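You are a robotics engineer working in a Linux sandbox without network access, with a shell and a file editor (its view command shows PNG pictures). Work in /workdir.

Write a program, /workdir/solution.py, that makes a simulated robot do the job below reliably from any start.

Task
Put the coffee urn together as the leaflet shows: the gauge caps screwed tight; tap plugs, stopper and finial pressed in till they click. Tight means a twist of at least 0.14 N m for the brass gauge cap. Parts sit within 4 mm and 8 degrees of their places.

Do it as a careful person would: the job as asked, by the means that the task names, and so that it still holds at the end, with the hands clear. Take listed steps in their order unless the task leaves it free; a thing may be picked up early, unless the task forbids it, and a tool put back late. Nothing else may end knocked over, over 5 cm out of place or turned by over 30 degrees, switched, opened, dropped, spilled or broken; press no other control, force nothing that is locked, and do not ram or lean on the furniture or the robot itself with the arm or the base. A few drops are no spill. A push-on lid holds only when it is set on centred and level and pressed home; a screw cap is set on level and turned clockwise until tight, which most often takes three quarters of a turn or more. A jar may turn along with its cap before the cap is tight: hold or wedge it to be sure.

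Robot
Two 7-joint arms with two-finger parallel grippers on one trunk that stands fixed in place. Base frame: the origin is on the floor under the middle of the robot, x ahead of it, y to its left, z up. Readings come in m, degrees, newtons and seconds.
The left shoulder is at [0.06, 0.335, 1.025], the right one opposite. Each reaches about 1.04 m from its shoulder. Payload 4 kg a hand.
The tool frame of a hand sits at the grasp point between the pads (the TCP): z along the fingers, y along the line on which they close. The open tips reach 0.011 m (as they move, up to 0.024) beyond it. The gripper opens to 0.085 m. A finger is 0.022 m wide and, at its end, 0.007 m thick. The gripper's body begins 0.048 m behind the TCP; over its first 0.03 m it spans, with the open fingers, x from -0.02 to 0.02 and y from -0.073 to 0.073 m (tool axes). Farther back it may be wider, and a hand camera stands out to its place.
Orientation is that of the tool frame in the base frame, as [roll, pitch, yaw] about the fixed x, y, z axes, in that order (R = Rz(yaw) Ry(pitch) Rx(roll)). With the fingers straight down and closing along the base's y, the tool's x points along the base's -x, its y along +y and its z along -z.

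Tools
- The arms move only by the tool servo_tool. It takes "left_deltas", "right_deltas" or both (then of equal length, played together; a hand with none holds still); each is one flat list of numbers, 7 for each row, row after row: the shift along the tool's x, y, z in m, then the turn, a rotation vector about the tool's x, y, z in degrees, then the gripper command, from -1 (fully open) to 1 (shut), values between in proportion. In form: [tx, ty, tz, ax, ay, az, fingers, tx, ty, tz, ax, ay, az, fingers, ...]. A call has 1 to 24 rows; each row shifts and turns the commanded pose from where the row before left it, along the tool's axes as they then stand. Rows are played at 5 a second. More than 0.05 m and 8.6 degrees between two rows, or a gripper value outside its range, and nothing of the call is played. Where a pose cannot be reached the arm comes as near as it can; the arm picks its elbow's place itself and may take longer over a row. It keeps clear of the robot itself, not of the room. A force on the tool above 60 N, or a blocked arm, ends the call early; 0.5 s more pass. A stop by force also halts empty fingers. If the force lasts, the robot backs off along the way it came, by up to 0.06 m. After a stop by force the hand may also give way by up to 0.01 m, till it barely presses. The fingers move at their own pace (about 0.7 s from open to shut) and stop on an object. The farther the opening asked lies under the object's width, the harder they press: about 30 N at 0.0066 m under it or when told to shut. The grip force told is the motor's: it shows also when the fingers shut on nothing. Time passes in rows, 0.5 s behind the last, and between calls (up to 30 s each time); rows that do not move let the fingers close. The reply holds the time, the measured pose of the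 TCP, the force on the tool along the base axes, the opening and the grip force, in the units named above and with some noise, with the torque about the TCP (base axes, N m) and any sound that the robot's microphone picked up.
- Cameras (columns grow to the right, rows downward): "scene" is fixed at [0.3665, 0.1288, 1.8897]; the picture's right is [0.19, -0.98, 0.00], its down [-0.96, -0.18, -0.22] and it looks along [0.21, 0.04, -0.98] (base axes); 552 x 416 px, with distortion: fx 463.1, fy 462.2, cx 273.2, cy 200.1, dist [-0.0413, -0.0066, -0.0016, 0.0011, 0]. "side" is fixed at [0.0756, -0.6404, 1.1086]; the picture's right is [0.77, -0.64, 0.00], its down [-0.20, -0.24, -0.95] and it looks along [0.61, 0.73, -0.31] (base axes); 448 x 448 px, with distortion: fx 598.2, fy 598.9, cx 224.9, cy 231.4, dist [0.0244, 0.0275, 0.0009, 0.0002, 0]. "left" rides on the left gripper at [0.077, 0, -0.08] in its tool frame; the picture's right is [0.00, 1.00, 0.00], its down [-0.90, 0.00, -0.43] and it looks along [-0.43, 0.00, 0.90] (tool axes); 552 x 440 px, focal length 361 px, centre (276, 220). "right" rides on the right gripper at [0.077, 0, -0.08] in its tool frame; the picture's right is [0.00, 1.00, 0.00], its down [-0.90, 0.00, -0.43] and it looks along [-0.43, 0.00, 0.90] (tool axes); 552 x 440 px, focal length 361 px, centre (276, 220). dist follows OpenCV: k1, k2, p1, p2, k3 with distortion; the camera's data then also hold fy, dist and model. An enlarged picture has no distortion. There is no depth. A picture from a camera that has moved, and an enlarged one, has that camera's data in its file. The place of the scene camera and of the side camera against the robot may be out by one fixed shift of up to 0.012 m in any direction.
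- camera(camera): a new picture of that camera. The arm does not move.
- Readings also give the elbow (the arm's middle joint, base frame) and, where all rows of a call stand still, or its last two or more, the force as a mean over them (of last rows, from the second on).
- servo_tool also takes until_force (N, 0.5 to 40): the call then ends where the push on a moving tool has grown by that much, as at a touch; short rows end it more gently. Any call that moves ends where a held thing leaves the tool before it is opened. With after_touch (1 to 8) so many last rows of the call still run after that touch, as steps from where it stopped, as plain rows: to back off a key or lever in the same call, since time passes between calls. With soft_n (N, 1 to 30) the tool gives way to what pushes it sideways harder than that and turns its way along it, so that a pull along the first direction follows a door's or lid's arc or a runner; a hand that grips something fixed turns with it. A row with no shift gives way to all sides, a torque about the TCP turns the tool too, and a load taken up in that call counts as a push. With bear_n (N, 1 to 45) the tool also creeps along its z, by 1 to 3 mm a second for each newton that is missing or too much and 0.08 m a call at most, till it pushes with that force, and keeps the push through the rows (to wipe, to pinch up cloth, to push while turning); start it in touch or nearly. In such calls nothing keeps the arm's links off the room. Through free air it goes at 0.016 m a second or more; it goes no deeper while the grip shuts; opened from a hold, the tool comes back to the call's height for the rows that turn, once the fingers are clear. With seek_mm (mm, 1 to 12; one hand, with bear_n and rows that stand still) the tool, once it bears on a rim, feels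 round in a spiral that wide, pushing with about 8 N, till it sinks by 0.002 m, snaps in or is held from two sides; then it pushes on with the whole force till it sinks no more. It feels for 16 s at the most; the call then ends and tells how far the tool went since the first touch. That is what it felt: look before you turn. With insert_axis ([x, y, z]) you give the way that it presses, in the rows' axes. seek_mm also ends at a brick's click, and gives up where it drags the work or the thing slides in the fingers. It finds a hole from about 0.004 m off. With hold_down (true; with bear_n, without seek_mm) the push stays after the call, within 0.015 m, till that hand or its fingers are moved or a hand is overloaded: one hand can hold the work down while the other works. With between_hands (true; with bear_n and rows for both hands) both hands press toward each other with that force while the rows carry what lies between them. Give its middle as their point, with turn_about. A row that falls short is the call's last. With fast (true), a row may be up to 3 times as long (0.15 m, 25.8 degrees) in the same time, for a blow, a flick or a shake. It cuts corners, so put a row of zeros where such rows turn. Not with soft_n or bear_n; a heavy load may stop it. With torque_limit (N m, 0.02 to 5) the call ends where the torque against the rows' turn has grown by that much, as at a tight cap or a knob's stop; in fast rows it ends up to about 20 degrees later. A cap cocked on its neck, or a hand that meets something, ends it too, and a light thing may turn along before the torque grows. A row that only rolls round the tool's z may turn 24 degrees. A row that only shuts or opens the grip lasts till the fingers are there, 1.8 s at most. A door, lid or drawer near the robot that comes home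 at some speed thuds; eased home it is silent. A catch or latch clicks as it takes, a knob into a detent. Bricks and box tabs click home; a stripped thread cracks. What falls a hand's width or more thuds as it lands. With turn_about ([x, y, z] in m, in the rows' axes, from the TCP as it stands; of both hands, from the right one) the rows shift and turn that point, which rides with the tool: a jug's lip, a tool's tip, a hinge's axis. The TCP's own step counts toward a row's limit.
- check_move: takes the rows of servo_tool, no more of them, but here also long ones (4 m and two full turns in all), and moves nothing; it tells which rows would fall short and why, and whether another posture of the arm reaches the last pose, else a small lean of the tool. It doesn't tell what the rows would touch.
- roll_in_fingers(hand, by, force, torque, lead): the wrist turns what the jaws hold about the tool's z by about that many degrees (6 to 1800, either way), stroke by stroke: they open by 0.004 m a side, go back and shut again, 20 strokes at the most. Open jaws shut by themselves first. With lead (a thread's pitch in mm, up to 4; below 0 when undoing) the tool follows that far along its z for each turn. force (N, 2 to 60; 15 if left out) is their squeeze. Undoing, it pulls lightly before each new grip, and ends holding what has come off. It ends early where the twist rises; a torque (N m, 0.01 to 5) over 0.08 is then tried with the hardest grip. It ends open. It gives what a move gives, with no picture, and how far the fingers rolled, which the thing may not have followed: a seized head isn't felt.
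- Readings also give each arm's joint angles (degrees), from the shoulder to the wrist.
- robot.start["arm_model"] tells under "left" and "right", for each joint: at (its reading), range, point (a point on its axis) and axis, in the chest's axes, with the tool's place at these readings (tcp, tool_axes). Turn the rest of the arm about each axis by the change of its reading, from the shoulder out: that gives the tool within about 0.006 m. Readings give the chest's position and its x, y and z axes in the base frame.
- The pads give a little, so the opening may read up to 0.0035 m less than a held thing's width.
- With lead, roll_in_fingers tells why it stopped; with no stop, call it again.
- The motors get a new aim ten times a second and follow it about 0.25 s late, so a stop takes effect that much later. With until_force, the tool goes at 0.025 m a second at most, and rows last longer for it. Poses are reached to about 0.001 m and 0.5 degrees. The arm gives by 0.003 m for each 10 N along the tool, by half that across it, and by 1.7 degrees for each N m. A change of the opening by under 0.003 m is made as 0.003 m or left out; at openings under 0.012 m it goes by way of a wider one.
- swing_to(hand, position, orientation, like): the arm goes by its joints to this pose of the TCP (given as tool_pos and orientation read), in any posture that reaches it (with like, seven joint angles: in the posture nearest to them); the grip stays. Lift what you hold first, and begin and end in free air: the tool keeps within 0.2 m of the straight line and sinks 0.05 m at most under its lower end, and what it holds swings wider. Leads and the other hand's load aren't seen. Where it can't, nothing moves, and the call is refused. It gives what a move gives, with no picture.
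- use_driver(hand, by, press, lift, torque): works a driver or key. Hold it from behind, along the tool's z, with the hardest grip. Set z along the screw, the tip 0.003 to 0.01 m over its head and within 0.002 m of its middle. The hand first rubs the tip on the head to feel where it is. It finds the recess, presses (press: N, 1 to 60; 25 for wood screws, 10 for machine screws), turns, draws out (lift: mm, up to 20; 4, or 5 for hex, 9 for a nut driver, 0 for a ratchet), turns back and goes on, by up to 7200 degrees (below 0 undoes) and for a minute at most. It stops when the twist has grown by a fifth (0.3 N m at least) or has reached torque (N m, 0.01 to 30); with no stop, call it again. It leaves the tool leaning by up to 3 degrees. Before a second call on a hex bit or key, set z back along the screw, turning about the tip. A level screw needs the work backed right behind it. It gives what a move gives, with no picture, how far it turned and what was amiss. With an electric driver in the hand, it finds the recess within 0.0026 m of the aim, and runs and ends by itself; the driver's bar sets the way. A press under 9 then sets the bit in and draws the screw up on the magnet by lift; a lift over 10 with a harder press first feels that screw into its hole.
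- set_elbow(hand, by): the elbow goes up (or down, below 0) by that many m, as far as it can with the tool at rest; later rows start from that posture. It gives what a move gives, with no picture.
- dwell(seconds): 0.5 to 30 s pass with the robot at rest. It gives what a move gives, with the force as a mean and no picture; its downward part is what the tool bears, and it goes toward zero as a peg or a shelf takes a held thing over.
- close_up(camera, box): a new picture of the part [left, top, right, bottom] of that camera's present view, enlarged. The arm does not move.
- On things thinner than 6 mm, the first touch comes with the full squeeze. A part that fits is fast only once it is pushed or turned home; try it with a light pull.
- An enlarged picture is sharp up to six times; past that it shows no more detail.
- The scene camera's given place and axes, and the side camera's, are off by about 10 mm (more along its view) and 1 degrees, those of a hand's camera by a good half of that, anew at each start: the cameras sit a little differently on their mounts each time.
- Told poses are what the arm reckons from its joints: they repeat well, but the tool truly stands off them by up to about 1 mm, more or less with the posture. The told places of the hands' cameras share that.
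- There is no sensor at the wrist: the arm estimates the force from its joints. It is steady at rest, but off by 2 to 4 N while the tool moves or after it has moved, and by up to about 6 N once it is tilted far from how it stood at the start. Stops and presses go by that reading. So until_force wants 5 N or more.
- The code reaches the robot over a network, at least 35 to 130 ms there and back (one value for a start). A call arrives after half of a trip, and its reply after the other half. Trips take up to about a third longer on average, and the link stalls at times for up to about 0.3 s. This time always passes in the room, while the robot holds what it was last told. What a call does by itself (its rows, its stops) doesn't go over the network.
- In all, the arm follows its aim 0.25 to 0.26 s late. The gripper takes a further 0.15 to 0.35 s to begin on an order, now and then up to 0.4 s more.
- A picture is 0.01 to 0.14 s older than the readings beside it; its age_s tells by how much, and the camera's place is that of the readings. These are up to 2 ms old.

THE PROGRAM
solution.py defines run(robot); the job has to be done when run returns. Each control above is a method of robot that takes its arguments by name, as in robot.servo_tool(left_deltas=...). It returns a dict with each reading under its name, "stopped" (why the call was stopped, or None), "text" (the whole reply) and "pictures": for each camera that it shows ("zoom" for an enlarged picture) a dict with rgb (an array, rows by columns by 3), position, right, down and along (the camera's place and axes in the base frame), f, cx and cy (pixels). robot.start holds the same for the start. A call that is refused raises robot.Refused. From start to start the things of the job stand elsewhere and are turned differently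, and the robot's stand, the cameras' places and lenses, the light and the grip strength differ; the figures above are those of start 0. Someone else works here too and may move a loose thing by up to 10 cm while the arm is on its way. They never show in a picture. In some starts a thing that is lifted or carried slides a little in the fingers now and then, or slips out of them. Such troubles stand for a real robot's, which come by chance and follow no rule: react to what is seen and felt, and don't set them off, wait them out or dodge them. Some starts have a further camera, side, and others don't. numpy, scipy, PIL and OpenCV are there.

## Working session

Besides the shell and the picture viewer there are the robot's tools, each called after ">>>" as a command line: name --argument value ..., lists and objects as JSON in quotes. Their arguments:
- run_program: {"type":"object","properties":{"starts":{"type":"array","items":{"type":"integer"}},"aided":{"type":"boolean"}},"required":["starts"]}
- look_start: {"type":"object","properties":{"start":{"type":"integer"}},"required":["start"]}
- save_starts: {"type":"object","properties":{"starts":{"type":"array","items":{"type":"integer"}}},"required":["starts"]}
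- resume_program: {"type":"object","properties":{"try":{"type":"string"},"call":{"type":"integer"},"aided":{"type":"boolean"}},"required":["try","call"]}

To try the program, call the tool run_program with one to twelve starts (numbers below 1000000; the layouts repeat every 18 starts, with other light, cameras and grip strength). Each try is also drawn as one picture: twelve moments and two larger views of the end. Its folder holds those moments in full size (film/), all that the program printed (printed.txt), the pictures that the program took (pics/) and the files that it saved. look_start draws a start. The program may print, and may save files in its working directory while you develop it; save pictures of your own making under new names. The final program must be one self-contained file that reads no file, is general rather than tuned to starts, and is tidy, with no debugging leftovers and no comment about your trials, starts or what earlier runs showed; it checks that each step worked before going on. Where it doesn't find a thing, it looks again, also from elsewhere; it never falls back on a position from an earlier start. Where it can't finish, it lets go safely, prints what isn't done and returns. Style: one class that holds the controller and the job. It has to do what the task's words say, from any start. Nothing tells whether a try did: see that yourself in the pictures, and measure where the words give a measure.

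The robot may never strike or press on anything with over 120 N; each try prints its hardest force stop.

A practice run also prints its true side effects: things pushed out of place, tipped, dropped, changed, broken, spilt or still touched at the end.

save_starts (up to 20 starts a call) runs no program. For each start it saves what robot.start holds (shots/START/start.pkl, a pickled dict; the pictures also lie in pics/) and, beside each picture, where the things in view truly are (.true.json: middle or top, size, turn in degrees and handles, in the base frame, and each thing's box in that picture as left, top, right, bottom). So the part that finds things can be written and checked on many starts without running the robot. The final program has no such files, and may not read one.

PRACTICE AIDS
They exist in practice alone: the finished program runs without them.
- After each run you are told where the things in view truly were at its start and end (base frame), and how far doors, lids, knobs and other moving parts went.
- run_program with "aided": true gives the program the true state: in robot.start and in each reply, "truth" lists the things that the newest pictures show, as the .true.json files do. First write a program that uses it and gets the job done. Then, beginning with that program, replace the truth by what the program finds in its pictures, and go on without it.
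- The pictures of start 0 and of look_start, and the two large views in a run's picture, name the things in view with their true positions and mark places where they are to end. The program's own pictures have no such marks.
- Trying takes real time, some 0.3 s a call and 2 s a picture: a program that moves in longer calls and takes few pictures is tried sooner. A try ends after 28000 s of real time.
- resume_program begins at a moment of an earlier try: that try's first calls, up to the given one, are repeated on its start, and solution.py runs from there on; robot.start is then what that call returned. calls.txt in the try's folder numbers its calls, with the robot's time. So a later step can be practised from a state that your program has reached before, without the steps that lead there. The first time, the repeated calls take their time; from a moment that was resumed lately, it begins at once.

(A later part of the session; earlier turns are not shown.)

```bash
cd /workdir && cat src/d_*.py
```

```text
class UrnBuilder:
    """Drives both arms and puts the coffee urn together."""

    def __init__(self, robot):
        self.robot = robot
        self.state = robot.start
        self.fingers = {hand: 85.0 for hand in SIDES}
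        self.mounts = {hand: inverse(self.tool(hand)) @ self.told_camera(robot.start['pictures'][hand])
                       for hand in SIDES}
        self.aims = {hand: None for hand in SIDES}
        self.whites = {}
        self.table = TABLE.z
        self.things = []
        self.last_seen = dict.fromkeys(SHAPES, MIDDLE)
        self.held = None
        self.awkward = []

    # ------------------------------------------------------------ arms

    def call(self, control, **arguments):
        try:
            reply = getattr(self.robot, control)(**arguments)
        except self.robot.Refused as refusal:
            raise RuntimeError(f'{control} was refused: {refusal}') from refusal
        if 'left_tool_pos' in reply:
            self.state = reply
        return reply

    def tool(self, hand):
        axes = Rotation.from_euler('xyz', self.state[f'{hand}_orientation'], degrees=True).as_matrix()
        return pose_of(1000 * np.array(self.state[f'{hand}_tool_pos']), axes)

    def width(self, hand):
        return 1000 * self.state[f'{hand}_width']

    def grips_something(self, hand):
        """Whether the fingers bear on a thing that keeps them from the opening asked."""
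        if self.fingers[hand] == 0:
            return self.width(hand) > 1.2
        return self.state[f'{hand}_gripper_force'] > 1.2

    def origin(self, hand):
        """Where the next rows begin: at the tool, or at its last aim if something holds it back from there."""
        return self.tool(hand) if self.aims[hand] is None else self.aims[hand]

    def rows(self, hand, poses):
        """One row of servo_tool for each pose."""
        rows = []
        for start, end in zip([self.origin(hand), *poses], poses):
            step = inverse(start) @ end
            turn = Rotation.from_matrix(step[:3, :3]).as_rotvec(degrees=True)
            rows.append([*step[:3, 3] / 1000, *turn, np.clip(1 - self.fingers[hand] / 42.5, -1, 1)])
        return np.array(rows)

    def move(self, hand, *goals, step=35.0, **options):
        """Goes straight from goal to goal, with a short rest at each; gives the last reply."""
        poses = []
        for start, goal in zip([self.origin(hand), *goals], goals):
            poses += between(start, goal, step) + [goal]
        rows = self.rows(hand, poses)
        for first in range(0, len(rows), 24):
            reply = self.call('servo_tool', **{f'{hand}_deltas': rows[first:first + 24].ravel().tolist()}, **options)
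            if reply['stopped']:
                break
        held_back = 'until_force' in options and gap_between(self.tool(hand), goals[-1])[0] > 2.2
        self.aims[hand] = goals[-1] if held_back and not reply['stopped'] and 'out of reach' not in reply['text'] else None
        self.trace(hand, goals[-1], reply)  #DEV
        return reply

    def go(self, hand, *goals, **options):
        """A move through free air that has to arrive."""
        reply = self.move(hand, *goals, **options)
        if not reply['stopped'] and gap_between(self.tool(hand), goals[-1])[0] > 3:
            self.call('dwell', seconds=1.0)
            self.aims[hand] = None
        distance, angle = gap_between(self.tool(hand), goals[-1])
        if reply['stopped'] or distance > 6 or angle > 3:
            raise RuntimeError(f'the {hand} hand did not get where it should: {reply["stopped"] or "out of reach"}')

    def ease_off(self, hand):
        """Takes the aim back to where something holds the tool."""
        if self.aims[hand] is not None:
            self.move(hand, self.tool(hand), step=8)

    def feel_for_hole(self, hand):
        """Bears down lightly and feels round in a spiral till the tool sinks."""
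        self.aims[hand] = None
        rows = self.rows(hand, [self.tool(hand)] * 2)
        reply = self.call('servo_tool', **{f'{hand}_deltas': rows.ravel().tolist()}, bear_n=9, seek_mm=3,
                          insert_axis=(-UP @ self.tool(hand)[:3, :3]).tolist())
        self.trace(hand, None, reply, 'bear')  #DEV
        return reply

    def set_fingers(self, hand, width):
        self.fingers[hand] = width
        row = self.rows(hand, [self.tool(hand)])[0]
        reply = self.call('servo_tool', **{f'{hand}_deltas': [0.0] * 6 + [float(row[6])]})
        self.trace(hand, None, reply)  #DEV
        return reply

    def swing(self, hand, pose, like=EASY_POSTURE):
        angles = Rotation.from_matrix(pose[:3, :3]).as_euler('xyz', degrees=True)
        self.call('swing_to', hand=hand, position=(pose[:3, 3] / 1000).tolist(), orientation=angles.tolist(), like=like)
        self.aims[hand] = None
        self.trace(hand, pose, self.state, 'swing')  #DEV

    def overhead(self, hand, pose):
        """The pose raised above everything on the table."""
        return self.within_reach(hand, shifted(pose, UP * max(FREE_HEIGHT - pose[2, 3], 0)))

    def within_reach(self, hand, pose):
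        """The pose, drawn in level toward the shoulder as far as the arm's length asks."""
        wrist = apply(pose, (0, 0, -310)) - SHOULDERS[hand]
        room = np.sqrt(max(705 ** 2 - wrist[2] ** 2, 1)) / np.hypot(*wrist[:2])
        return shifted(pose, wrist * (1, 1, 0) * min(room - 1, 0))

    def park(self, hand):
        """Takes the hand out of the way and unwinds its arm."""
        if self.tool(hand)[2, 3] < FREE_HEIGHT - 15:
            self.move(hand, self.overhead(hand, self.tool(hand)))
        self.swing(hand, pose_of((470, 70 + 340 * SIDES[hand], FREE_HEIGHT), hand_axes(0, 25)))

    # ------------------------------------------------------------ keeping clear

    def obstacles(self, *without):
        return [(SHAPES[thing.kind], thing.pose) for thing in self.things
                if not any(thing is other for other in (*without, self.held))]

    def gaps(self, points, poses, obstacles, within):
        """Distances from points that ride with the tool through these poses to each solid near them."""
        points = np.vstack([apply(pose, points) for pose in poses])
        points = points[points[:, 2] < self.table + 340]
        gaps = [gap for form, pose in obstacles for gap in gaps_to(form, apply(inverse(pose), points), within)]
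        over_table = points[:, 2].min(initial=np.inf) - self.table - 0.5
        return np.array(gaps + [within if over_table > 0 else over_table])

    def strain(self, hand, poses):
        """A cost for poses near the ends of the arm's reach, turned far from its line, or like some that failed."""
        cost = 0.0
        for pose in poses:
            wrist, tcp = apply(pose, [(0, 0, -310), (0, 0, 0)]) - SHOULDERS[hand]
            span, facing = np.linalg.norm(wrist), np.cross(pose[:3, 1], -UP)
            aside = np.degrees(np.arctan2(np.cross(tcp, facing)[2], tcp[:2] @ facing[:2]))
            if not 285 < span < 712 or abs(aside) > 160:
                return np.inf
            cost = max(cost, (aside / 35) ** 2 + max(span - 660, 350 - span, 0) / 12)
        failures = [gap_between(poses[-1], pose) for other, pose in self.awkward if other == hand]
        return cost + 15 * sum(distance < 80 and angle < 20 for distance, angle in failures)

    def way_to(self, hand, goal):
        """Poses that lead to the goal over the things in the way, no higher than needed."""
        start, points = self.tool(hand), hand_skin(round(max(self.width(hand), self.fingers[hand])))
        if self.held:
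            points = np.r_[points, apply(self.held.in_hand, skin_of(self.held.kind))]
        for height in np.arange(min(start[2, 3], goal[2, 3]), FREE_HEIGHT + 200, 25):
            ends = [self.within_reach(hand, shifted(pose, UP * max(height - pose[2, 3], 0))) for pose in (start, goal)]
            if self.gaps(points, [ends[0], *between(*ends, 25)], self.obstacles(), 25).min() > 20:
                break
        return [pose for pose, end in zip(ends, (start, goal)) if gap_between(pose, end)[0] > 1] + [goal]

    def travel(self, hand, goal):
        """Brings the hand to the goal, in another posture of the arm if the present one does not get there."""
        other = 'left' if hand == 'right' else 'right'
        if (self.tool(other)[1, 3] - 70) * SIDES[other] < 300 or self.tool(other)[2, 3] < FREE_HEIGHT - 50:
            self.park(other)
        self.awkward.append((hand, goal))
        for attempt in range(3):
            if attempt == 1:
                self.park(hand)
            if attempt == 2:
                self.swing(hand, self.overhead(hand, goal))
            goals = self.way_to(hand, goal)
            if self.can_follow(hand, goals):
                self.awkward.pop()
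                return self.go(hand, *goals)
        raise RuntimeError(f'the {hand} arm cannot reach its goal')

    def can_follow(self, hand, goals):
        reply = self.call('check_move', **{f'{hand}_deltas': self.rows(hand, goals).ravel().tolist()})
        if 'every row' not in reply['text']: self.note('check', reply['text'])  #DEV
        return 'every row is in reach' in reply['text']

    # ------------------------------------------------------------ looking

    @staticmethod
    def told_camera(picture):
        left, _, right = np.linalg.svd(np.array([picture['right'], picture['down'], picture['along']]).T)
        return pose_of(1000 * np.array(picture['position']), left @ right)

    def look(self, hand, box=None):
        """A picture of the hand's camera, or of a box of its view, ready for fitting shapes."""
        if box is None:
            picture = self.call('camera', camera=hand)['pictures'][hand]
        else:
            picture = self.call('close_up', camera=hand, box=box)['pictures']['zoom']
        rgb = np.asarray(picture['rgb'])
        if hand not in self.whites:
            values = rgb.reshape(-1, 3).astype(np.float32)
            light = values.mean(1)
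            plain = (np.ptp(values, axis=1) < 0.3 * light) & (light > np.percentile(light, 40))
            self.whites[hand] = np.median(values[plain], 0)
        tone = np.sqrt(rgb.astype(np.float32) / 255 + 0.01)
        view = SimpleNamespace(hand=hand, rgb=rgb, tone=tone, smooth=cv2.GaussianBlur(tone, (0, 0), 0.7), fields={},
                               f=picture['f'], centre=np.array([picture['cx'], picture['cy']]), white=self.whites[hand],
                               tool=self.tool(hand), mount=self.mounts[hand], gripper=gripper_shape(self.width(hand))[0])
        self.keep(view)  #DEV
        return view

    def look_closer(self, view, kind, pose):
        """An enlarged picture of a thing that shows in the view."""
        places = pixels(view, pose, skin_of(kind))
        size = np.array(view.rgb.shape[1::-1])
        half = size / 2 * np.clip(((np.ptp(places, axis=0) + 24) / size).max(), 0.25, 1)
        middle = np.clip((places.min(0) + places.max(0)) / 2, half, size - half)
        return self.look(view.hand, [int(edge) for edge in (*middle - half, *middle + half)])

    def look_from(self, hand, eye, heading, tilt):
        """A picture taken with the camera at the eye point."""
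        axes = hand_axes(heading, tilt)
        self.fingers[hand] = self.fingers[hand] if self.held else 85.0
        self.travel(hand, self.within_reach(hand, pose_of(eye - axes @ self.mounts[hand][:3, 3], axes)))
        return self.look(hand)

    def overview(self, hand, number=0):
        """A picture of the hand's half of the table; each number is another viewpoint."""
        x, y, z, heading, tilt = VIEWPOINTS[number]
        return self.look_from(hand, (x, MIDDLE + y * SIDES[hand], self.table + z), heading * SIDES[hand], tilt)

    def view_of_urn(self, hand, aside, tilt):
        """A near picture of the urn, from so many degrees off the arm's line to it."""
        middle = apply(self.one_of('urn').pose, (-50, 0, 150))
        heading = np.degrees(np.arctan2(*(middle - SHOULDERS[hand])[1::-1])) + aside * SIDES[hand]
        return self.look_from(hand, middle - 270 * hand_axes(heading, tilt) @ self.mounts[hand][:3, 2], heading, tilt)

    def calibrate_camera(self, hand):
        """Finds how the camera sits on its mount, first by the fingers, then by the urn seen from three sides."""
        view = self.overview(hand, 1)
        fingers, support = find_fingers(view, self.width(hand))
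        self.note('fingers', support)  #DEV
        self.mounts[hand] = view.mount = inverse(fingers) @ view.tool @ view.mount
        if self.one_of('urn') is None:
            self.things.append(SimpleNamespace(kind='urn', seated=True, pose=self.find_urn(view)))
        urn = self.one_of('urn')
        views = [self.view_of_urn(hand, aside, tilt) for aside, tilt in ((-55, 35), (0, 42), (50, 38))]
        for depths in ((-6, -3, 0, 3, 6), (0,)):
            urns = [max((self.settle(view, urn, shifted(urn.pose, UP * depth), 5) for depth in depths),
                        key=lambda fit: fit[1]) for view in views]
            fingers = [(view, find_fingers(view, self.width(hand))[0]) for view in views]
            self.mounts[hand], urn.pose, error = calibrate(views, [fit[0] for fit in urns], fingers)
            self.note('calibrated', hand, [fit[1] for fit in urns], error, urn.pose[:3, 3], yaw_of(urn.pose))  #DEV
            for view in views:
                view.mount = self.mounts[hand]
        self.table = urn.pose[2, 3]
        if error > 1.2:
            raise RuntimeError(f'the {hand} camera does not see the urn clearly')

    def one_of(self, kind):
        return next((thing for thing in self.things if thing.kind == kind), None)

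    def find_urn(self, view):
        """The urn's pose, wherever it stands in the view."""
        anchors = [upright(x, y, self.table, yaw) for x in range(600, 861, 65) for y in range(-85, 306, 65)
                   for yaw in range(-40, 41, 8)]
        urn = self.one_of('urn') or SimpleNamespace(kind='urn')
        fits = [self.settle(view, urn, shifted(pose, UP * depth), 8)
                for _, pose in scan(view, URN, anchors, grid((33, 33, 0), 5), 5)[:4] for depth in (-6, 0, 6)]
        pose, quality = max(fits, key=lambda fit: fit[1])
        self.note('urn', pose[:3, 3], quality)  #DEV
        if quality < 0.3:
            raise RuntimeError('the urn is not to be seen')
        return pose

    def in_front_of(self, view, thing):
        """All that may hide a thing in the view."""
        load = [(SHAPES[self.held.kind], view.tool @ self.held.in_hand)] if self.held else []
        return self.obstacles(thing) + load

    def settle(self, view, thing, pose, reach, pivot=None, by_colour=True):
        """The pose of a thing at rest that lies within reach of a guess, and how well the picture bears it out."""
        bearing, others = pose_of(rotation=pose[:3, :3]), self.in_front_of(view, thing)
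        form = warped(SHAPES[thing.kind], bearing)
        if not by_colour:
            form = altered(form, spots=form.spots[:0])
        if thing.kind == 'urn':
            turn, middle, spreads = 0.4 * reach * (reach > 3), (-50, 0, 170), [2, 2, 1, 0.3, 0.3, 0.5]
        else:
            turn, middle = min(reach * swing_of(thing.kind, pose), 12), middle_of(thing.kind)
            spreads = [2, 2, 0.4, 0, 0, turn]
        pivot = apply(bearing, middle if pivot is None else pivot)
        level = home_in(view, form, pose_of(pose[:3, 3]), (reach, reach, 0), max(reach / 5, 0.8), (0, 0, turn),
                        others, pivot)
        level = refine(view, form, level, spreads, others, pivot)[0]
        quality = likeness(view, form, level, others)
        self.mark(view, SHAPES[thing.kind], level @ bearing, others, quality)  #DEV
        return level @ bearing, quality

    def follow(self, view, thing, reach):
        """A loose thing's pose near where it was, and its likeness; zero if it fits better farther off."""
        pose, quality = self.settle(view, thing, thing.pose, reach)
        if quality < 1.4 * SURE[thing.kind] and thing.kind in WIDE:
            for _, far in scan(view, SHAPES[thing.kind], [pose], grid((100, 100, 0), 3), 3, self.obstacles(thing)):
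                if gap_between(far, pose)[0] > 5 and self.settle(view, thing, far, 4)[1] > quality + 0.08:
                    return pose, 0.0
        return pose, quality

    def floor_tiles(self, view, shelves):
        """The middles of the tiles of the table that show in the view, and of the flat things on it."""
        tiles = [(x + 30, y + 30, self.table) for x in range(*TABLE.x, 60) for y in range(*TABLE.y, 60)]
        for thing in [thing for thing in self.things if thing.kind in shelves]:
            x0, x1, y0, y1, _, top = SHAPES[thing.kind].boxes[0]
            tiles += [apply(thing.pose, (x, y, top)) for x in np.arange(x0 + 20, x1, 50)
                      for y in np.arange(y0 + 20, y1, 50)]
        places = pixels(view, np.eye(4), tiles)
        margin = 30 / pixel_size(view, pose_of(tiles[np.argmin(np.linalg.norm(places - view.centre, axis=1))]))
        return np.array(tiles)[((places > -margin) & (places < np.add(view.rgb.shape[1::-1], margin))).all(1)]

    def candidates(self, view, kind, fallen):
        """Likely poses of a loose thing in a view, the best first: as it is laid out, or as it may have fallen."""
        form, rack, found = SHAPES[kind], self.one_of('rack'), []
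        if kind in RACK_FEET and rack:
            yaws = range(0, 180, 12) if fallen and kind in OBLONG else [0]
            anchors = [rack.pose @ upright(0, y, RACK_FEET[kind], yaw) for y in range(-90, 91, 15) for yaw in yaws]
            shifts = grid((3, 8, 0), 1.5) @ rack.pose[:3, :3].T
            found += scan(view, form, anchors, shifts, 1.5, [(SHAPES['rack'], rack.pose)])
        if fallen or kind not in RACK_FEET:
            step = 4.5 if kind in (*WIDE, 'rack') else 2.5
            tiles = self.floor_tiles(view, SHELVES if fallen else ())
            for lean in (0, *LEANS.get(kind, ())) if fallen else (0,):
                rest = resting(kind, lean)
                half_turn = kind in REVERSIBLE or (kind in OBLONG and lean == 0)
                yaws = np.arange(-90, 90 if half_turn else 270, max(2 * step * swing_of(kind, rest), 6.5)
                                 if swing_of(kind, rest) else 360)
                anchors = [upright(*tile, yaw) @ rest for tile in tiles for yaw in yaws]
                found += scan(view, form, anchors, grid((32, 32, 0), step), step)
        if fallen:
            seats = [self.one_of(base).pose @ seat for part, base, seat in LEAFLET if part == kind and self.one_of(base)]
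            reach = HANDLING[kind].entry / 2 + 2
            found += scan(view, form, [shifted(seat, UP * (reach - 2)) for seat in seats], grid((2, 2, reach), 2), 2,
                          self.obstacles())
        return sorted(found, key=lambda item: -item[0])

    def could_rest(self, kind, pose):
        """Whether a thing with this pose would rest on something and stand inside nothing that is known."""
        points, middle = apply(pose, skin_of(kind)), apply(pose, middle_of(kind))
        nearest = points[:, 2].min() - self.table
        for thing in self.things:
            gap = min(gaps_to(SHAPES[thing.kind], apply(inverse(thing.pose), points), 5), default=5)
            same_place = np.linalg.norm((apply(thing.pose, middle_of(thing.kind)) - middle)[:2]) < 10
            if thing.kind == 'rack' and kind in RACK_FEET and lean_of(pose) < 10:
                gap, same_place = abs(gap) * (gap > 0), False
            if thing is not self.held and (gap < -1.4 or same_place and not thing.seated):
                return False
            nearest = min(nearest, gap)
        return nearest < 4.5

    def take_stock(self, view, wanted=None):
        """Forgets loose things that have left their places, and searches for all that are missing.

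        A missing part of the wanted kind is also searched for in all the ways in which it may have fallen.
        """
        for thing in [thing for thing in self.things if not thing.seated and thing is not self.held]:
            if share_in_sight(view, SHAPES[thing.kind], thing.pose, self.obstacles(thing)) > 0.5:
                quality = self.follow(view, thing, 2)[1]
                if quality < 0.6 * SURE[thing.kind]:
                    quality = self.follow(self.look_closer(view, thing.kind, thing.pose), thing, 3)[1]
                if quality < 0.6 * SURE[thing.kind]:
                    self.note('gone', thing.kind, quality)  #DEV
                    self.forget(thing)
        for kind, fallen in [(kind, False) for kind in SURE] + [(wanted, True)] * (wanted is not None):
            missing, tried = COUNTS[kind] - sum(thing.kind == kind for thing in self.things), []
            for score, pose in self.candidates(view, kind, fallen) if missing else ():
                if missing == 0 or len(tried) > 5 or score < 0.1:
                    break
                middle = apply(pose, middle_of(kind))
                if all(np.linalg.norm(middle - other) > 8 for other in tried) and self.could_rest(kind, pose):
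                    tried.append(middle)
                    missing -= self.confirm(view, kind, pose, kind == wanted)

    def best_fit(self, view, kind, guess, fallen):
        """The pose near a guess that the view bears out best, of all the ways in which a fallen part may rest."""
        thing, guesses = SimpleNamespace(kind=kind), {}
        for _, pose in self.candidates(view, kind, True) if fallen else ():
            way = round(lean_of(pose) / 5), round(pose[2, 3] / 4)
            near = np.linalg.norm(np.subtract(*apply(np.eye(4), [apply(p, middle_of(kind)) for p in (pose, guess)]))[:2])
            if way not in guesses and near < 25 and self.could_rest(kind, pose):
                guesses[way] = pose
        fits = [self.settle(view, thing, pose, 4.5) for pose in (guess, *guesses.values())]
        if fallen: self.note('fits', kind, [(round(lean_of(p)), round(p[2, 3] - self.table), q) for p, q in fits])  #DEV
        return max(fits, key=lambda fit: fit[1])

    def confirm(self, view, kind, pose, fallen):
        """Enters a candidate among the known things if a closer look bears it out."""
        thing = SimpleNamespace(kind=kind, seated=False)
        pose, rough = self.settle(view, thing, pose, 4)
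        if rough < 0.6 * SURE[kind] or share_in_sight(view, SHAPES[kind], pose, self.obstacles()) < 0.4:
            return False
        close = self.look_closer(view, kind, pose)
        thing.pose, quality = self.best_fit(close, kind, pose, fallen)
        rivals = [self.best_fit(close, rival, pose, fallen)[1] + lead for rival, lead in RIVALS.get(kind, ())]
        self.note('confirm', kind, thing.pose[:3, 3], lean_of(thing.pose), rough, quality, rivals, self.true(kind, thing.pose))  #DEV
        if quality < max([SURE[kind], SURE_FALLEN * (lean_of(thing.pose) > 10), *rivals]):
            return False
        self.things.append(thing)
        return True

    def carry_along(self, base, pose):
        """Enters a thing's new pose; what sits on the urn goes along with it."""
        change = pose @ inverse(base.pose)
        for thing in [thing for thing in self.things if thing.seated] if base.kind == 'urn' else [base]:
            thing.pose = change @ thing.pose

    def forget(self, thing):
        self.last_seen[thing.kind] = thing.pose[1, 3]
        self.things = [other for other in self.things if other is not thing]
```

```bash
cd /workdir && cat src/e_*.py
```

```text
    # ------------------------------------------------------------ planning

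    def cheapest(self, hand, part, grip, options, load=False):
        """The best of the options, once reach and room along each way from the part into free air are counted in."""
        for option in options:
            option.cost += self.strain(hand, option.way) if option.way[0][2, 2] < option.flattest else np.inf
        best, obstacles = SimpleNamespace(cost=np.inf), self.obstacles(part)
        for option in sorted(options, key=lambda option: option.cost):
            if option.cost >= best.cost:
                break
            way = option.way
            first, *later = [between(a, b, 12) for a, b in zip(way, way[1:])]
            later = sum(later, []) + [shifted(way[-1], UP * rise) for rise in range(30, 240, 30)]
            gaps = np.r_[self.gaps(hand_skin(round(grip.width)), way[:1], obstacles, 7),
                         self.gaps(hand_skin(round(option.opening)), way[:1] + first + later, obstacles, 7)]
            if load and gaps.min() > 0.3:
                carried = [shifted(pose, option.lift) for pose in later]
                gaps = np.r_[gaps, self.gaps(apply(inverse(grip.pose), skin_of(part.kind)), carried, obstacles, 0.4).min() * 17.5]
            if gaps.min() > (-2.5 if self.held else 0.3):
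                option.cost += (np.maximum(7 - gaps, 0) ** 2).sum() / 6
                best = min(best, option, key=lambda option: option.cost)
        return best

    def plan_pick(self, hand, part, grip):
        """The way from the grasp back into free air, with the opening and the part's pose that go with it."""
        how, options = HANDLING[part.kind], []
        for pose in spins(part.kind, part.pose):
            grasp = pose @ grip.pose
            off = how.lift * (pose[:3, 2] if part.kind in WIDE else UP)
            for cost, back in ((0, 0), (3, 35), (4, 70)) if part.kind in WIDE or abs(grasp[2, 1]) < 0.1 else ():
                way = [grasp, shifted(grasp, off), shifted(grasp, off + UP * 15 + back * np.cross(grasp[:3, 1], UP))]
                options += [SimpleNamespace(cost=cost + 2 * rank, way=way, opening=grip.width + spare, pose=pose,
                                            lift=how.lift * UP - off, flattest=-0.4)
                            for rank, spare in enumerate(how.spare)]
        return self.cheapest(hand, part, grip, options, load=True)

    def plan_place(self, hand, part, grip, base, seat):
        """The way from the seat back into free air, with the opening and the seat as turned for this hand."""
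        how, options = HANDLING[part.kind], []
        for pose in spins(part.kind, seat):
            home = base.pose @ pose @ grip.pose
            way = [home, shifted(home, UP * (how.entry + 5))]
            way.append(shifted(way[-1], self.way_out(part.kind)))
            options.append(SimpleNamespace(cost=0, way=way, opening=grip.width + how.spare[-1], seat=pose, flattest=0.2))
        return self.cheapest(hand, part, grip, options)

    def plan_set_down(self, hand, part, grip):
        """The way up from the roomiest place on the hand's half of the table, with the part as upright as can be."""
        spots = np.array([(x, MIDDLE + y * SIDES[hand]) for x in range(560, 721, 20) for y in range(140, 381, 20)])
        taken = np.vstack([apply(thing.pose, skin_of(thing.kind)[::3]) for thing in self.things if thing is not part])
        room = np.linalg.norm(spots[:, None] - taken[:, :2], axis=2).min(1)
        spot = spots[np.argmax(np.minimum(room, 110) - 0.02 * np.linalg.norm(spots - spots.mean(0), axis=1))]
        options = []
        for lean in (0, *LEANS.get(part.kind, ())):
            for yaw, spin in itertools.product(range(0, 360, 20), (0, 180) if lean else (0,)):
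                down = upright(*spot, self.table, yaw) @ resting(part.kind, lean) @ upright(yaw=spin) @ grip.pose
                options.append(SimpleNamespace(cost=lean / 2, way=[down, shifted(down, UP * 40)], flattest=-0.4,
                                               opening=grip.width + HANDLING[part.kind].spare[-1]))
        return self.cheapest(hand, part, grip, options)

    def way_out(self, kind):
        """From just over a part's entry to where the way up is free."""
        slide = HANDLING[kind].slide
        return -slide * self.one_of('urn').pose[:3, 0] if slide else UP * 18

    def plan(self, kind, base, seat):
        """Which loose part to take, with which hand and how: for its seat, or else for a better place on the table."""
        for final in (True, False):
            best = SimpleNamespace(cost=np.inf)
            for grip, part, hand in itertools.product(grips(kind, final), self.loose(kind), SIDES):
                if grip.cost >= best.cost or (part.pose[1, 3] - MIDDLE) * SIDES[hand] < -120:
                    continue
                plan = self.plan_pick(hand, part, grip)
                plan.cost += grip.cost
                if plan.cost < best.cost:
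                    goal = self.plan_place(hand, part, grip, base, seat) if final else self.plan_set_down(hand, part, grip)
                    plan = altered(plan, cost=plan.cost + goal.cost, hand=hand, part=part, grip=grip, final=final)
                    best = min(best, plan, key=lambda plan: plan.cost)
            if best.cost < np.inf:
                return best
        for part in self.loose(kind):
            self.forget(part)
        raise RuntimeError(f'there is no room to take the {kind}')

    # ------------------------------------------------------------ taking a part

    def loose(self, kind):
        return [thing for thing in self.things if thing.kind == kind and not thing.seated]

    def find(self, kind, attempt):
        """Makes sure that a loose part of this kind is known and still there, looking from more places if need be."""
        side = self.loose(kind)[0].pose[1, 3] if self.loose(kind) else self.last_seen[kind]
        hands = sorted(SIDES, key=lambda hand: -SIDES[hand] * (side - MIDDLE))
        numbers = np.roll(range(len(VIEWPOINTS)), -(attempt // 2))
        for some in (numbers[:2], numbers[2:]):
            for hand, number in itertools.product(hands, some):
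                self.take_stock(self.overview(hand, number), kind)
                if self.loose(kind):
                    return
        raise LookupError(f'the {kind} is nowhere to be seen')

    def pick(self, plan):
        """Takes a part as planned, after a last look at where it is."""
        hand, part, grip = plan.hand, plan.part, plan.grip
        self.note('pick', part.kind, hand, plan.cost, plan.opening, yaw_of(plan.pose), lean_of(grip.pose))  #DEV
        if lean_of(part.pose) > 10 or not plan.final: self.note('!', 'lean', lean_of(part.pose), 'final', plan.final, 'w', grip.width, 'world', 180 - lean_of(plan.way[0]))  #DEV
        self.fingers[hand] = plan.opening
        self.travel(hand, plan.way[-1])
        view = self.look(hand)
        pose, quality = self.follow(view, part, 5)
        self.note('before', pose[:3, 3] - part.pose[:3, 3], quality, self.true(part.kind, pose))  #DEV
        if quality < 0.6 * SURE[part.kind]:
            part.pose, quality = self.follow(view, part, 16)
            if quality < 1.3 * SURE[part.kind]:
                self.forget(part)
            raise RuntimeError(f'the {part.kind} is not where it was')
        way, part.pose = [pose @ inverse(part.pose) @ step for step in plan.way], pose
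        self.go(hand, way[1], step=15)
        self.move(hand, way[0], step=10, until_force=8)
        grasp = self.tool(hand)
        if gap_between(grasp, way[0])[0] < 3:
            self.set_fingers(hand, grip.squeeze)
        if not (self.grips_something(hand) and (grip.squeeze or abs(self.width(hand) - grip.width + 0.3) < 2.2)):
            self.set_fingers(hand, plan.opening)
            self.move(hand, *way[1:], step=12)
            self.awkward.append((hand, way[-1]))
            self.forget(part)
            raise RuntimeError(f'the fingers did not get round the {part.kind}')
        part.in_hand = inverse(grasp) @ way[0] @ inverse(grip.pose)
        part.in_hand[1, 3] = inverse(grip.pose)[1, 3]
        part.hand, part.grip, part.final, self.held = hand, grip, plan.final, part
        lifted = [shifted(step, plan.lift) for step in way[1:]]
        if self.move(hand, *lifted, step=12)['stopped']:
            self.move(hand, lifted[-1], step=12, until_force=10)
        self.check_grip(self.look(hand))

    def check_grip(self, view):
        """Makes sure that the part is still in the fingers, and measures how it sits there."""
        part = self.held
        form, known = SHAPES[part.kind], view.tool @ part.in_hand
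        if not self.grips_something(part.hand):
            part.pose, self.held = known, None
            self.forget(part)
            raise RuntimeError(f'the {part.kind} has slipped out of the fingers')
        if part.grip.squeeze:
            form = warped(form, np.diag([1, self.width(part.hand) / part.grip.width, 1, 1]))
        if part.final:
            pose, quality = fit_in_fingers(view, form, known, self.obstacles(), part.kind in WIDE)
            self.mark(view, SHAPES[part.kind], pose, self.obstacles(), quality)  #DEV
            self.note('grip', quality, self.true(part.kind, pose))  #DEV
            if gap_between(known, pose)[0] > 2: self.note('slid', (inverse(known) @ pose)[:3, 3], gap_between(known, pose)[1])  #DEV
            if quality > 0.3:
                part.in_hand = inverse(view.tool) @ pose

    def set_down(self):
        """Sets the held part down on the table, to be searched for and taken anew."""
        part, hand = self.held, self.held.hand
        plan = self.plan_set_down(hand, part, altered(part.grip, pose=inverse(part.in_hand)))
        if plan.cost == np.inf:
            raise RuntimeError(f'there is no room to set the {part.kind} down')
        down, above = plan.way
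        self.travel(hand, above)
        self.move(hand, shifted(down, UP * 12), shifted(down, -UP), step=8, until_force=6)
        self.ease_off(hand)
        self.set_fingers(hand, plan.opening)
        part.pose, self.held = down @ part.in_hand, None
        self.note('!', 'set down', lean_of(part.pose), 180 - lean_of(down), self.true(part.kind, part.pose))  #DEV
        self.forget(part)
        self.move(hand, above, step=12)

    # ------------------------------------------------------------ putting it in

    def check_base(self, view, base, seat):
        """Measures anew the thing that a part goes on; what sits on the urn goes along with it."""
        if share_in_sight(view, SHAPES[base.kind], base.pose, self.in_front_of(view, base)) < 0.22:
            return
        pose, quality = self.settle(view, base, base.pose, 3, seat[:3, 3], by_colour=False)
        self.note('base', base.kind, apply(pose, seat[:3, 3]) - apply(base.pose, seat[:3, 3]), yaw_of(pose), quality)  #DEV
        if quality < 0.25:
            raise RuntimeError(f'the {base.kind} is not to be seen where it was')
        self.carry_along(base, pose)

    def place(self, base, seat):
        """Brings the held part into its seat on the base and lets it go."""
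        part, hand, how = self.held, self.held.hand, HANDLING[self.held.kind]
        plan = self.plan_place(hand, part, altered(part.grip, pose=inverse(part.in_hand)), base, seat)
        if plan.cost == np.inf:
            part.final = False
            raise RuntimeError(f'there is no room to put the {part.kind} in as it is held')

        def above(height, aside=(0, 0, 0)):
            home = base.pose @ plan.seat
            home = upright(*home[:3, 3] - how.short * base.pose[:3, 0], yaw_of(home))
            return shifted(home, UP * height + aside) @ inverse(part.in_hand)

        def look():
            view = self.look(hand)
            self.check_grip(view)
            self.check_base(view, base, plan.seat)

        self.note('place', plan.cost, yaw_of(plan.seat))  #DEV
        if part.kind == 'tray':
            self.check_base(self.view_of_urn(hand, 15, 40), base, plan.seat)
        self.travel(hand, plan.way[-1])
        look()
        try:
            if how.slide:
                self.go(hand, above(how.entry + 6, self.way_out(part.kind)), step=10)
            for aside in TRIES_ASIDE:
                self.move(hand, above(how.entry + 6, aside), step=10, until_force=10)
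                look()
                self.go(hand, above(how.entry + 4, aside))
                if (self.slip_on if how.squeeze else self.insert)(part, above(0, aside)):
                    break
            else:
                part.final = False
                raise RuntimeError(f'the {part.kind} does not go into its seat')
            if how.short:
                self.move(hand, shifted(self.tool(hand), (how.short - 1) * base.pose[:3, 0]), step=2)
            self.set_fingers(hand, plan.opening)
            if how.squeeze and self.sticks(part, above(0)):
                part.final = False
                raise RuntimeError(f'the {part.kind} got stuck on the end of the glass')
        except RuntimeError:
            self.leave(hand, part.kind, above(how.entry + 6)[2, 3] - self.tool(hand)[2, 3])
            raise
        part.pose, part.seated, self.held = base.pose @ plan.seat, True, None
        self.leave(hand, part.kind)

    def slip_on(self, seal, home):
        """Lets the squeezed seal round out on the end of the glass and slides it down from there."""
        how = HANDLING[seal.kind]
        self.move(seal.hand, shifted(home, UP * (how.entry + 0.5)), step=2)
        self.set_fingers(seal.hand, how.width - 2.2)
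        self.move(seal.hand, shifted(home, UP * 0.5), step=1.5, until_force=25)
        self.ease_off(seal.hand)
        self.note('height', 0.0, self.true(seal.kind, self.tool(seal.hand) @ seal.in_hand))  #DEV
        return True

    def sticks(self, seal, home):
        """Feels whether a seal that was let go has stayed above its seat; if so, draws it off the glass."""
        hand, how = seal.hand, HANDLING[seal.kind]
        opening = self.fingers[hand]
        self.move(hand, shifted(home, UP * 10), step=4)
        self.set_fingers(hand, 14.5)
        stuck = self.grips_something(hand) and self.width(hand) > 14
        self.note('!' if stuck else 'free', self.width(hand), self.true(seal.kind, home @ seal.in_hand))  #DEV
        self.set_fingers(hand, opening)
        if stuck:
            self.move(hand, shifted(home, UP * 5.5), step=4, until_force=8)
            self.set_fingers(hand, 15.5)
            self.move(hand, shifted(home, UP * (how.entry + 4)), step=5)
            self.set_fingers(hand, how.squeeze - 1)
        return stuck

    def insert(self, part, home):
        """Lowers the tool from just over the part's guides to its home pose; tells whether the part went in."""
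        hand, how = part.hand, HANDLING[part.kind]

        def height():
            return self.tool(hand)[2, 3] - home[2, 3]

        for _ in range(3):
            levels = [level for level in (how.entry - 8, 17) if 2 < level < min(how.entry, height()) - 5]
            for level in levels + [-1.5]:
                if self.move(hand, shifted(home, UP * level), step=8, until_force=8)['stopped']:
                    break
            self.note('height', height(), self.true(part.kind, self.tool(hand) @ part.in_hand))  #DEV
            before = height()
            if before < (7 if how.clicks else 3) or part.kind == 'tray' or part.kind == 'glass' and before > 85:
                break
            self.feel_for_hole(hand)
            if height() > before - 1.5:
                break
            home[:2, 3] = self.tool(hand)[:2, 3]
        # A part that has slid down or sagged in the fingers arrives early.
        done = height() < (3.5 if part.kind in WIDE and part.kind != 'tray' else min(how.entry - 1, 12))
        if done and how.clicks:
            done = any('snap' in self.move(hand, shifted(home, -UP * 28), step=4, until_force=force)['text']
                       for force in (22, 36))
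        self.ease_off(hand)
        return done

    def leave(self, hand, kind, lift=24):
        """Draws the hand back from a part's seat."""
        lifted = shifted(self.tool(hand), UP * lift)
        self.move(hand, lifted, self.within_reach(hand, shifted(lifted, self.way_out(kind))), step=12)

    def inspect(self, hand, part):
        """The pose of a part near its seat as measured from two viewpoints, and how well they bear it out."""
        first = self.look(hand)
        pose, quality = self.settle(first, part, part.pose, 3)
        raised = shifted(self.tool(hand), UP * 15)
        self.move(hand, raised, shifted(raised, 110 * np.cross(raised[:3, 1], UP)))
        second = self.look(hand)
        pose, support = triangulate(first, second, SHAPES[part.kind], pose, np.arange(-3, 13), self.obstacles(part))
        self.mark(second, SHAPES[part.kind], pose, self.obstacles(part), support)  #DEV
        self.note('seated', part.kind, pose[:3, 3] - part.pose[:3, 3], quality, support, self.true(part.kind, pose, True))  #DEV
        return pose, min(quality, support)

    def check_seat(self, part):
        """Makes sure that a part that was let go sits as it should; if not, it counts as loose again."""
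        if part.kind == 'grid':
            view = self.look(part.hand)
            sits = tint(view, SHAPES['grid'], part.pose, np.zeros((1, 3)), self.obstacles(part))[0] > 0.7
        elif part.kind == 'tray':
            view, urn = self.view_of_urn(part.hand, 15, 40), self.one_of('urn')
            self.check_base(view, urn, inverse(urn.pose) @ part.pose)
            pose, quality = self.settle(view, part, part.pose, 10)
            distance, angle = gap_between(pose, part.pose)
            self.note('seated', part.kind, (inverse(urn.pose) @ pose)[:3, 3], quality, self.true(part.kind, pose, True))  #DEV
            part.pose, sits = pose, quality > SURE['tray'] and distance < 3.3 and angle < 4
        else:
            pose, quality = self.inspect(part.hand, part)
            part.pose[:2, 3], sits = pose[:2, 3], quality > 0.15
        if not sits:
            self.forget(part)
            raise RuntimeError(f'the {part.kind} does not sit as it should')

    def roll(self, hand, degrees):
        """Turns a cap on its thread; gives the degrees rolled and whether the twist rose to the torque."""
        reply = self.call('roll_in_fingers', hand=hand, by=degrees, force=20, torque=CAP_TORQUE,
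                          lead=np.sign(degrees) * CAP_PITCH)
        self.aims[hand] = None
        self.trace(hand, None, reply)  #DEV
        rolled = re.search(r'fingers rolled: -?([\d.]+)', reply['text'])
        return np.sign(degrees) * float(rolled[1] if rolled else 0), 'rose to the torque' in reply['text']

    def tighten(self, cap, attempt):
        """Screws a cap that rests on its neck down until the twist rises."""
        urn = self.one_of('urn')
        seat = min((upright(*at, 204 + tip_of(28)) for at in GAUGES),
                   key=lambda seat: gap_between(urn.pose @ seat, cap.pose)[0])

        def above(height):
            return pose_of(apply(urn.pose @ seat, UP * height), hand_axes(0, 0))

        hand = min(SIDES, key=lambda hand: self.strain(hand, [above(40)]))
        if attempt:
            self.check_urn(hand)
        self.fingers[hand] = 40
        self.travel(hand, above(40))
        self.check_base(self.look(hand), urn, inverse(urn.pose) @ cap.pose)
        try:
            self.go(hand, above(20), step=15)
            self.go(hand, above(0), step=10, until_force=8)
            for _ in range(3):
                rolled, tight = self.roll(hand, 1500)
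                cap.rolled += rolled
                if tight:
                    break
            if tight and cap.rolled < CAP_LEAST_TURN:
                self.roll(hand, -cap.rolled - 60)
                cap.rolled = 0
                raise RuntimeError('the cap sits cocked on its thread')
            if not tight:
                raise RuntimeError('the cap does not get tight')
        finally:
            self.set_fingers(hand, 42)
            self.leave(hand, 'cap')
        cap.pose = shifted(cap.pose, -UP * CAP_TRAVEL)

    # ------------------------------------------------------------ the job

    def check_urn(self, hand):
        """Looks whether the urn still stands where it did, and finds it anew if not."""
        urn, view = self.one_of('urn'), self.overview(hand, 1)
        if self.settle(view, urn, urn.pose, 2)[1] < 0.4:
            self.carry_along(urn, self.find_urn(view))

    def put_in(self, kind, base, seat, attempt):
        """One attempt at a step of the leaflet, going on from wherever the last one ended."""
        if self.held:
            self.check_grip(self.look(self.held.hand))
            if self.held.final:
                self.check_urn(self.held.hand)
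        while not (self.held and self.held.final):
            if self.held:
                self.set_down()
                raise RuntimeError(f'the {kind} has to be taken anew')
            self.find(kind, attempt)
            self.pick(self.plan(kind, base, seat))
        part = self.held
        self.place(base, seat)
        self.check_seat(part)
        return part

    def persist(self, attempts, step, *arguments):
        """Does a step, and tries again where it fails."""
        for attempt in range(attempts):
            try:
                return step(*arguments, attempt)
            except RuntimeError as trouble:
                if attempt == attempts - 1:
                    raise
                print(f'Trying again: {trouble}.')

    def prepare(self, hand, attempt):
        self.park(hand)
        self.calibrate_camera(hand)
        self.take_stock(self.overview(hand))

    def assemble(self, steps):
        """Works through the steps, striking off each one that is done."""
        self.park('right')
        for hand in SIDES:
            self.persist(3, self.prepare, hand)
        while steps:
            kind, base, seat = steps[0]
            self.awkward = []
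            part = self.persist(12, self.put_in, kind, self.one_of(base), seat)
            if kind == 'cap':
                part.rolled = 0
                self.persist(3, self.tighten, part)
            steps.pop(0)

    def withdraw(self, hand, attempt):
        """Sets down what the hand still holds and takes it clear."""
        if self.held and self.held.hand == hand and self.grips_something(hand):
            self.set_down()
        self.park(hand)

    def build(self):
        steps = list(LEAFLET)
        try:
            self.assemble(steps)
            print('The coffee urn is put together.')
        except Exception as trouble:
            if not isinstance(trouble, (RuntimeError, LookupError)) or isinstance(trouble, (KeyError, IndexError)): print(traceback.format_exc())  #DEV
            print(f'Stopped: {trouble}. Not done: {", ".join(kind for kind, _, _ in steps)}.')
        for hand in SIDES:
            try:
                self.persist(3, self.withdraw, hand)
            except RuntimeError as trouble:
                print(f'The {hand} hand is not clear: {trouble}.')


def run(robot):
    UrnBuilder(robot).build()
```

```bash
cd /workdir && cat dev/hooks.py dev/drop.py dev/y1.py dev/lg.py tools/build.sh tools/a.sh tools/o.sh tools/s.py
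```

```text
# ---- development hooks
import pickle, time, contextlib, traceback
np.set_printoptions(precision=2, suppress=True, linewidth=200)
NAMES={'pot':'inner coffee pot','basket':'brass filter basket','spreader':'water spreader','lid':'domed urn lid','tray':'urn drip tray','grid':'black drip grid','glass':'gauge glass','seal':'orange gauge seal','finial':'brass finial','cap':'brass gauge cap','blue plug':'blue tap plug','red plug':'red tap plug','stopper':'black filler stopper'}
HALF={'pot':60,'basket':30.5,'spreader':13,'lid':45,'tray':10,'grid':14,'glass':52,'seal':4.5,'finial':18.5,'cap':14,'blue plug':21,'red plug':21,'stopper':14}
def _fmt(x):
    if isinstance(x,(float,np.floating)): return f'{x:.2f}'
    if isinstance(x,np.ndarray): return '['+' '.join(f'{v:.1f}' for v in x.ravel())+']'
    if isinstance(x,(list,tuple)): return '('+' '.join(_fmt(v) for v in x)+')'
    return str(x)
def _note(self,*a): print('  ',*[_fmt(x) for x in a],flush=True)
def _trace(self,hand,goal,r,tag=''):
    T=self.tool(hand); e=''
    if goal is not None: e='e'+_fmt(T[:3,3]-goal[:3,3])+_fmt(Rotation.from_matrix(T[:3,:3]@goal[:3,:3].T).as_rotvec(degrees=True))
    extra=[l[:150] for l in r['text'].split('\n') if l.strip() and not l.startswith(('left_','right_','chest','t:')) and 'joints allow' not in l]
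    print(f"#{self.n} t={r['t']:.0f} {hand[0]}{tag} {_fmt(T[:3,3])} {e} F{_fmt(np.array(r[hand+'_wrist_force']))} w={self.width(hand):.1f} g={r[hand+'_gripper_force']} j={np.round(r[hand+'_joint angles']).astype(int).tolist()} {extra or ''}".replace(', ',','),flush=True)
def _keep(self,view):
    view.index=len(self.views); view.marks=[]; view.truth=self.truth; view.width=self.width(view.hand); view.n=self.n; self.views.append(view); print(f'   pic {view.index} #{self.n}')
    for v in self.views[:-6]:
        for k in('tone','smooth','fields'): v.__dict__.pop(k,None) if v.index<len(self.views)-30 else None
def _mark(self,view,form,pose,others,q):
    view.marks.append(([k for k,f in SHAPES.items() if f is form][0],pose,q,pixels(view,pose,outline(view,form,pose,6*pixel_size(view,pose),others)[0]).astype(np.float32)))
def _true(self,kind,pose,rel=False):
    c=[t for t in self.truth or [] if t['name']==NAMES.get(kind)]
    if not c: return ''
    mid=apply(pose,(0,0,HALF[kind])); t=min(c,key=lambda t:np.linalg.norm(np.array(t['centre'])*1000-mid)); p=np.array(t['centre'])*1000
    return f"| true-est {_fmt(p-mid)} tilt {abs(round(t['tilt']-lean_of(pose))) if lean_of(pose)>20 else min(t['tilt'],180-t['tilt']) if kind in REVERSIBLE else t['tilt']}"+(f" at {_fmt(p-(717,110,720))} z {_fmt(np.array(t['foot_top_z'])*1000-720)} yaw {t['yaw']}" if rel else '')
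_call=UrnBuilder.call
def _call2(self,control,**k):
    t=time.time(); r=_call(self,control,**k); self.n+=1
    s=self.spent.setdefault(control,[0,0]); s[0]+=1; s[1]+=time.time()-t
    if r.get('truth'): self.truth=r['truth']
    return r
UrnBuilder.note=_note; UrnBuilder.trace=_trace; UrnBuilder.keep=_keep; UrnBuilder.mark=_mark; UrnBuilder.true=_true; UrnBuilder.call=_call2
def run(robot):
    b=UrnBuilder(robot); b.views=[]; b.n=0; b.spent={}; b.truth=robot.start.get('truth'); t=time.time()
    with open('out.txt','w') as f, contextlib.redirect_stdout(f):
        try: b.build()
        except Exception: print(traceback.format_exc())
        print('spent',{k:(v[0],round(v[1])) for k,v in b.spent.items()},round(time.time()-t),'cpu',round(time.process_time()))
        pickle.dump([{**{k:v for k,v in vars(v).items() if k not in('tone','smooth','fields','gripper','rgb')},'png':cv2.imencode('.png',v.rgb)[1]} for v in b.views],open('log.pkl','wb'))
    print(*[l[:200] for l in open('out.txt').read().split('\n') if l and not l.startswith(('#','  '))][-12:],sep='\n')

# ---- forced drops
import random
DROPS={}
_call3=UrnBuilder.call
def _call4(self,control,**k):
    part=self.held
    if control=='servo_tool' and part is not None and DROPS.get(part.kind) and 'until_force' not in k and not getattr(self,'placing',0):
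        h=part.hand; key=h+'_deltas'
        if key in k:
            rows=np.array(k[key]).reshape(-1,7)
            if not hasattr(part,'fuse'): part.fuse=self.rng.randint(3,22)
            if np.abs(rows[:,:3]).max()>1e-4:
                if part.fuse<len(rows):
                    DROPS[part.kind]-=1; i=part.fuse; del part.fuse
                    rows=rows[:i+3].copy(); rows[max(i-1,0):,6]=1-(max(self.width(h),HANDLING[part.kind].width)+4)/42.5
                    rows=np.r_[rows,[[0]*6+[rows[-1,6]]]]
                    _call3(self,control,**{key:rows[:24].ravel().tolist()})
                    r=_call3(self,control,**{key:[0.]*6+[1-self.fingers[h]/42.5]})
                    self.note('!','forced drop',part.kind,self.tool(h)[:3,3]); self.dropped=True
                    return {**r,'stopped':'the held thing left the tool'}
                part.fuse-=len(rows)
    return _call3(self,control,**k)
UrnBuilder.call=_call4
_init=UrnBuilder.__init__
def _init2(self,robot):
    _init(self,robot); self.rng=random.Random(int(abs(robot.start['left_tool_pos'][0]*1e5)+np.asarray(robot.start['pictures']['left']['rgb']).sum()))
UrnBuilder.__init__=_init2
def _build(self):
    for hand in SIDES: self.park(hand)
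    for hand in SIDES:
        self.calibrate_camera(hand); self.take_stock(self.overview(hand))
    for kind,base,seat in LEAFLET[:2]: self.put_in(kind,self.one_of(base),seat)
    urn=self.one_of('urn')
    for kind,base,seat in LEAFLET[2:11]+[('finial','urn',upright(z=270)),('spreader','urn',upright(z=215)),('lid','urn',upright(z=190)),('basket','urn',upright(z=165)),('pot','urn',upright(z=120))]:
        try:
            if not self.loose(kind): continue
            plan=self.plan(kind,urn,seat); DROPS[kind]=1; part=plan.part
            self.pick(plan)
            way=self.plan_place(plan.hand,part,inverse(part.grip),urn,seat)[1]
            self.travel(plan.hand,way[-1])
            part.fuse=0; self.go(plan.hand,shifted(way[-1],-UP*4),step=1)
        except Exception as e: print(kind,str(e)[:60])
        DROPS[kind]=0; self.held=None; self.forget(part)
        self.call('dwell',seconds=2.0); self.rise(plan.hand); self.look(plan.hand)
    for hand in SIDES:
        for n in (0,1,2,4): self.overview(hand,n)
    for t in self.truth: print('TRUE',t['name'],t['centre'],t['tilt'],t['yaw'])
UrnBuilder.build=_build
"""Offline access to logged pictures."""
import pickle,glob,sys
exec(''.join(open(f).read() for f in sorted(glob.glob('/workdir/src/[a-c]_*.py'))))
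np.set_printoptions(precision=1, suppress=True, linewidth=200)
NAMES={'pot':'inner coffee pot','basket':'brass filter basket','spreader':'water spreader','lid':'domed urn lid','tray':'urn drip tray','grid':'black drip grid','glass':'gauge glass','seal':'orange gauge seal','finial':'brass finial','cap':'brass gauge cap','blue plug':'blue tap plug','red plug':'red tap plug','stopper':'black filler stopper'}
def load(run): return pickle.load(open(sorted(glob.glob(f'/workdir/runs/*{run}'))[-1]+'/log.pkl','rb'))
def mk(d):
    v=SimpleNamespace(**d); v.rgb=cv2.imdecode(d['png'],1); v.tone=np.sqrt(v.rgb.astype(np.float32)/255+0.01); v.smooth=cv2.GaussianBlur(v.tone,(0,0),0.7); v.fields={}
    v.gripper=gripper_shape(d['width'])[0]; return v
def true_err(d,kind,pose):
    c=[t for t in d['truth'] or [] if t['name']==NAMES.get(kind)]
    mid=apply(pose,(0,0,c[0]['size'][2]*500)); t=min(c,key=lambda t:np.linalg.norm(np.array(t['centre'])*1000-mid))
    return np.array(t['centre'])*1000-mid,t['tilt']
def held(L):
    for d in L:
        if d['marks'] and d['marks'][0][0] in HANDLING and abs(d['width']-HANDLING[d['marks'][0][0]].width)<2.8 and d['width']>1: yield d
def draw(v,form,pose,col,im=None,sc=1,others=()):
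    im=cv2.resize(v.rgb[...,::-1],None,fx=sc,fy=sc,interpolation=cv2.INTER_CUBIC) if im is None else im
    for p in pixels(v,pose,outline(v,form,pose,5*pixel_size(v,pose)/sc,others)[0]): cv2.circle(im,tuple(int(x) for x in (p*sc-.5)*8),8,col,-1,cv2.LINE_AA,3)
    return im
def tile(ims,c,name='/workdir/v/a.png'):
    h,w=ims[0].shape[:2]; ims=[cv2.resize(i,(w,h)) for i in ims]+[np.zeros((h,w,3),np.uint8)]*(-len(ims)%c)
    cv2.imwrite(name,np.vstack([np.hstack(ims[i:i+c]) for i in range(0,len(ims),c)]))
#!/bin/bash
cd /workdir
if [ "$1" = final ]; then cat src/[a-e]_*.py | grep -v '#DEV' > solution.py; else cat src/[a-e]_*.py dev/hooks.py $1 > solution.py; fi
python3 -c "import ast;ast.parse(open('/workdir/solution.py').read())" && wc -l solution.py
#!/bin/bash
# a.sh run-number : only the lines with anomalies
cd /workdir; python3 tools/s.py $(ls runs | grep "^$1") | grep 'start\|!!\|<\|SEEK\|thud' | cut -c1-${W:-330}
#!/bin/bash
# o.sh run-suffix: the run's log without the joint angles
R=$(ls -d /workdir/runs/*$1 | tail -1); grep -v '^  File\|^    ' $R/out.txt | sed 's/ j=\[[^]]*\]//; s/ g=0\.[0-9]//; s/ w=85\..//; s/-0\.0\b/0/g; s/\b0\.0\b/0/g; s/.stopped in row [0-9]* ([a-z]* hand): the force on the tool changed[^"]*"/STOP/' | awk '/^   pic /{printf "%s", " p"$2; next} {printf "\n%s", $0} END{print ""}' | cut -c1-${W:-220}
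#!/usr/bin/env python3
"""s.py run-suffix... : one line for each part"""
import sys,glob,re
def short(v): return re.sub(r'-?0\.0\b','0',v)
for suf in sys.argv[1:]:
    R=sorted(glob.glob(f'/workdir/runs/*{suf}'))[-1]; out=[R.split('/')[-1]]; pic=0
    for l in open(R+'/out.txt'):
        l=l.rstrip(); w=l.split()
        if not w: continue
        te=re.search(r'true-est (\[[^]]*\]) tilt (\d+)',l)
        def err(lim=2.2):
            if not te: return ''
            v=[float(x) for x in te.group(1)[1:-1].split()]
            return (short(te.group(1)) if max(map(abs,v))>lim else '')+(f't{te.group(2)}' if int(te.group(2))>1 else '')
        if l.startswith('   pic '): pic=int(w[1])
        elif w[0]=='pick': out.append(f"p{pic+1} {' '.join(w[1:-5])} {w[-5][0]} c{float(w[-4]):.0f} T{180-float(w[-1]):.0f}")
        elif w[0]=='before': out[-1]+=' b'+re.search(r'\] (\S+)',l).group(1)+err()
        elif w[0]=='grip': out[-1]+=' g'+l.split('|')[0].split(None,1)[1].strip()+err()
        elif w[0]=='base': out[-1]+=' B'+w[-1]
        elif w[0]=='height': out[-1]+=f' h{float(w[1]):.1f}'+err()
        elif w[0] in('seated','tight'): out[-1]+=' S'+short(re.search(r'(\[.*?)( \||$)',l).group(1))+err()
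        elif w[0]=='cap': out[-1]+=' cap'+w[-1]
        elif w[0] in('gone','check','moved','slid','!'): out[-1]+=' <'+' '.join(w)[:90]+'>'
        elif l.startswith('#'):
            if 'bear' in l: out[-1]+=' SEEK'
            for m in re.findall(r'heard: (\w+)',l): out[-1]+=' *'+m
            for m in re.findall(r'fingers rolled: (-?[\d.]+)',l): out[-1]+=' r'+m
            m=re.search(r'stopped in row \d+ \(\w+ hand\): ([^;"\']*)',l)
            if m and not re.match('the force on the tool changed|it sank',m.group(1)): out[-1]+=f' <{w[0]} {m.group(1)[:60]}>'
        elif not l.startswith((' ','spent','Traceback')): out[-1]+=' !! '+l[:110]
    print('\n'.join(out))
```

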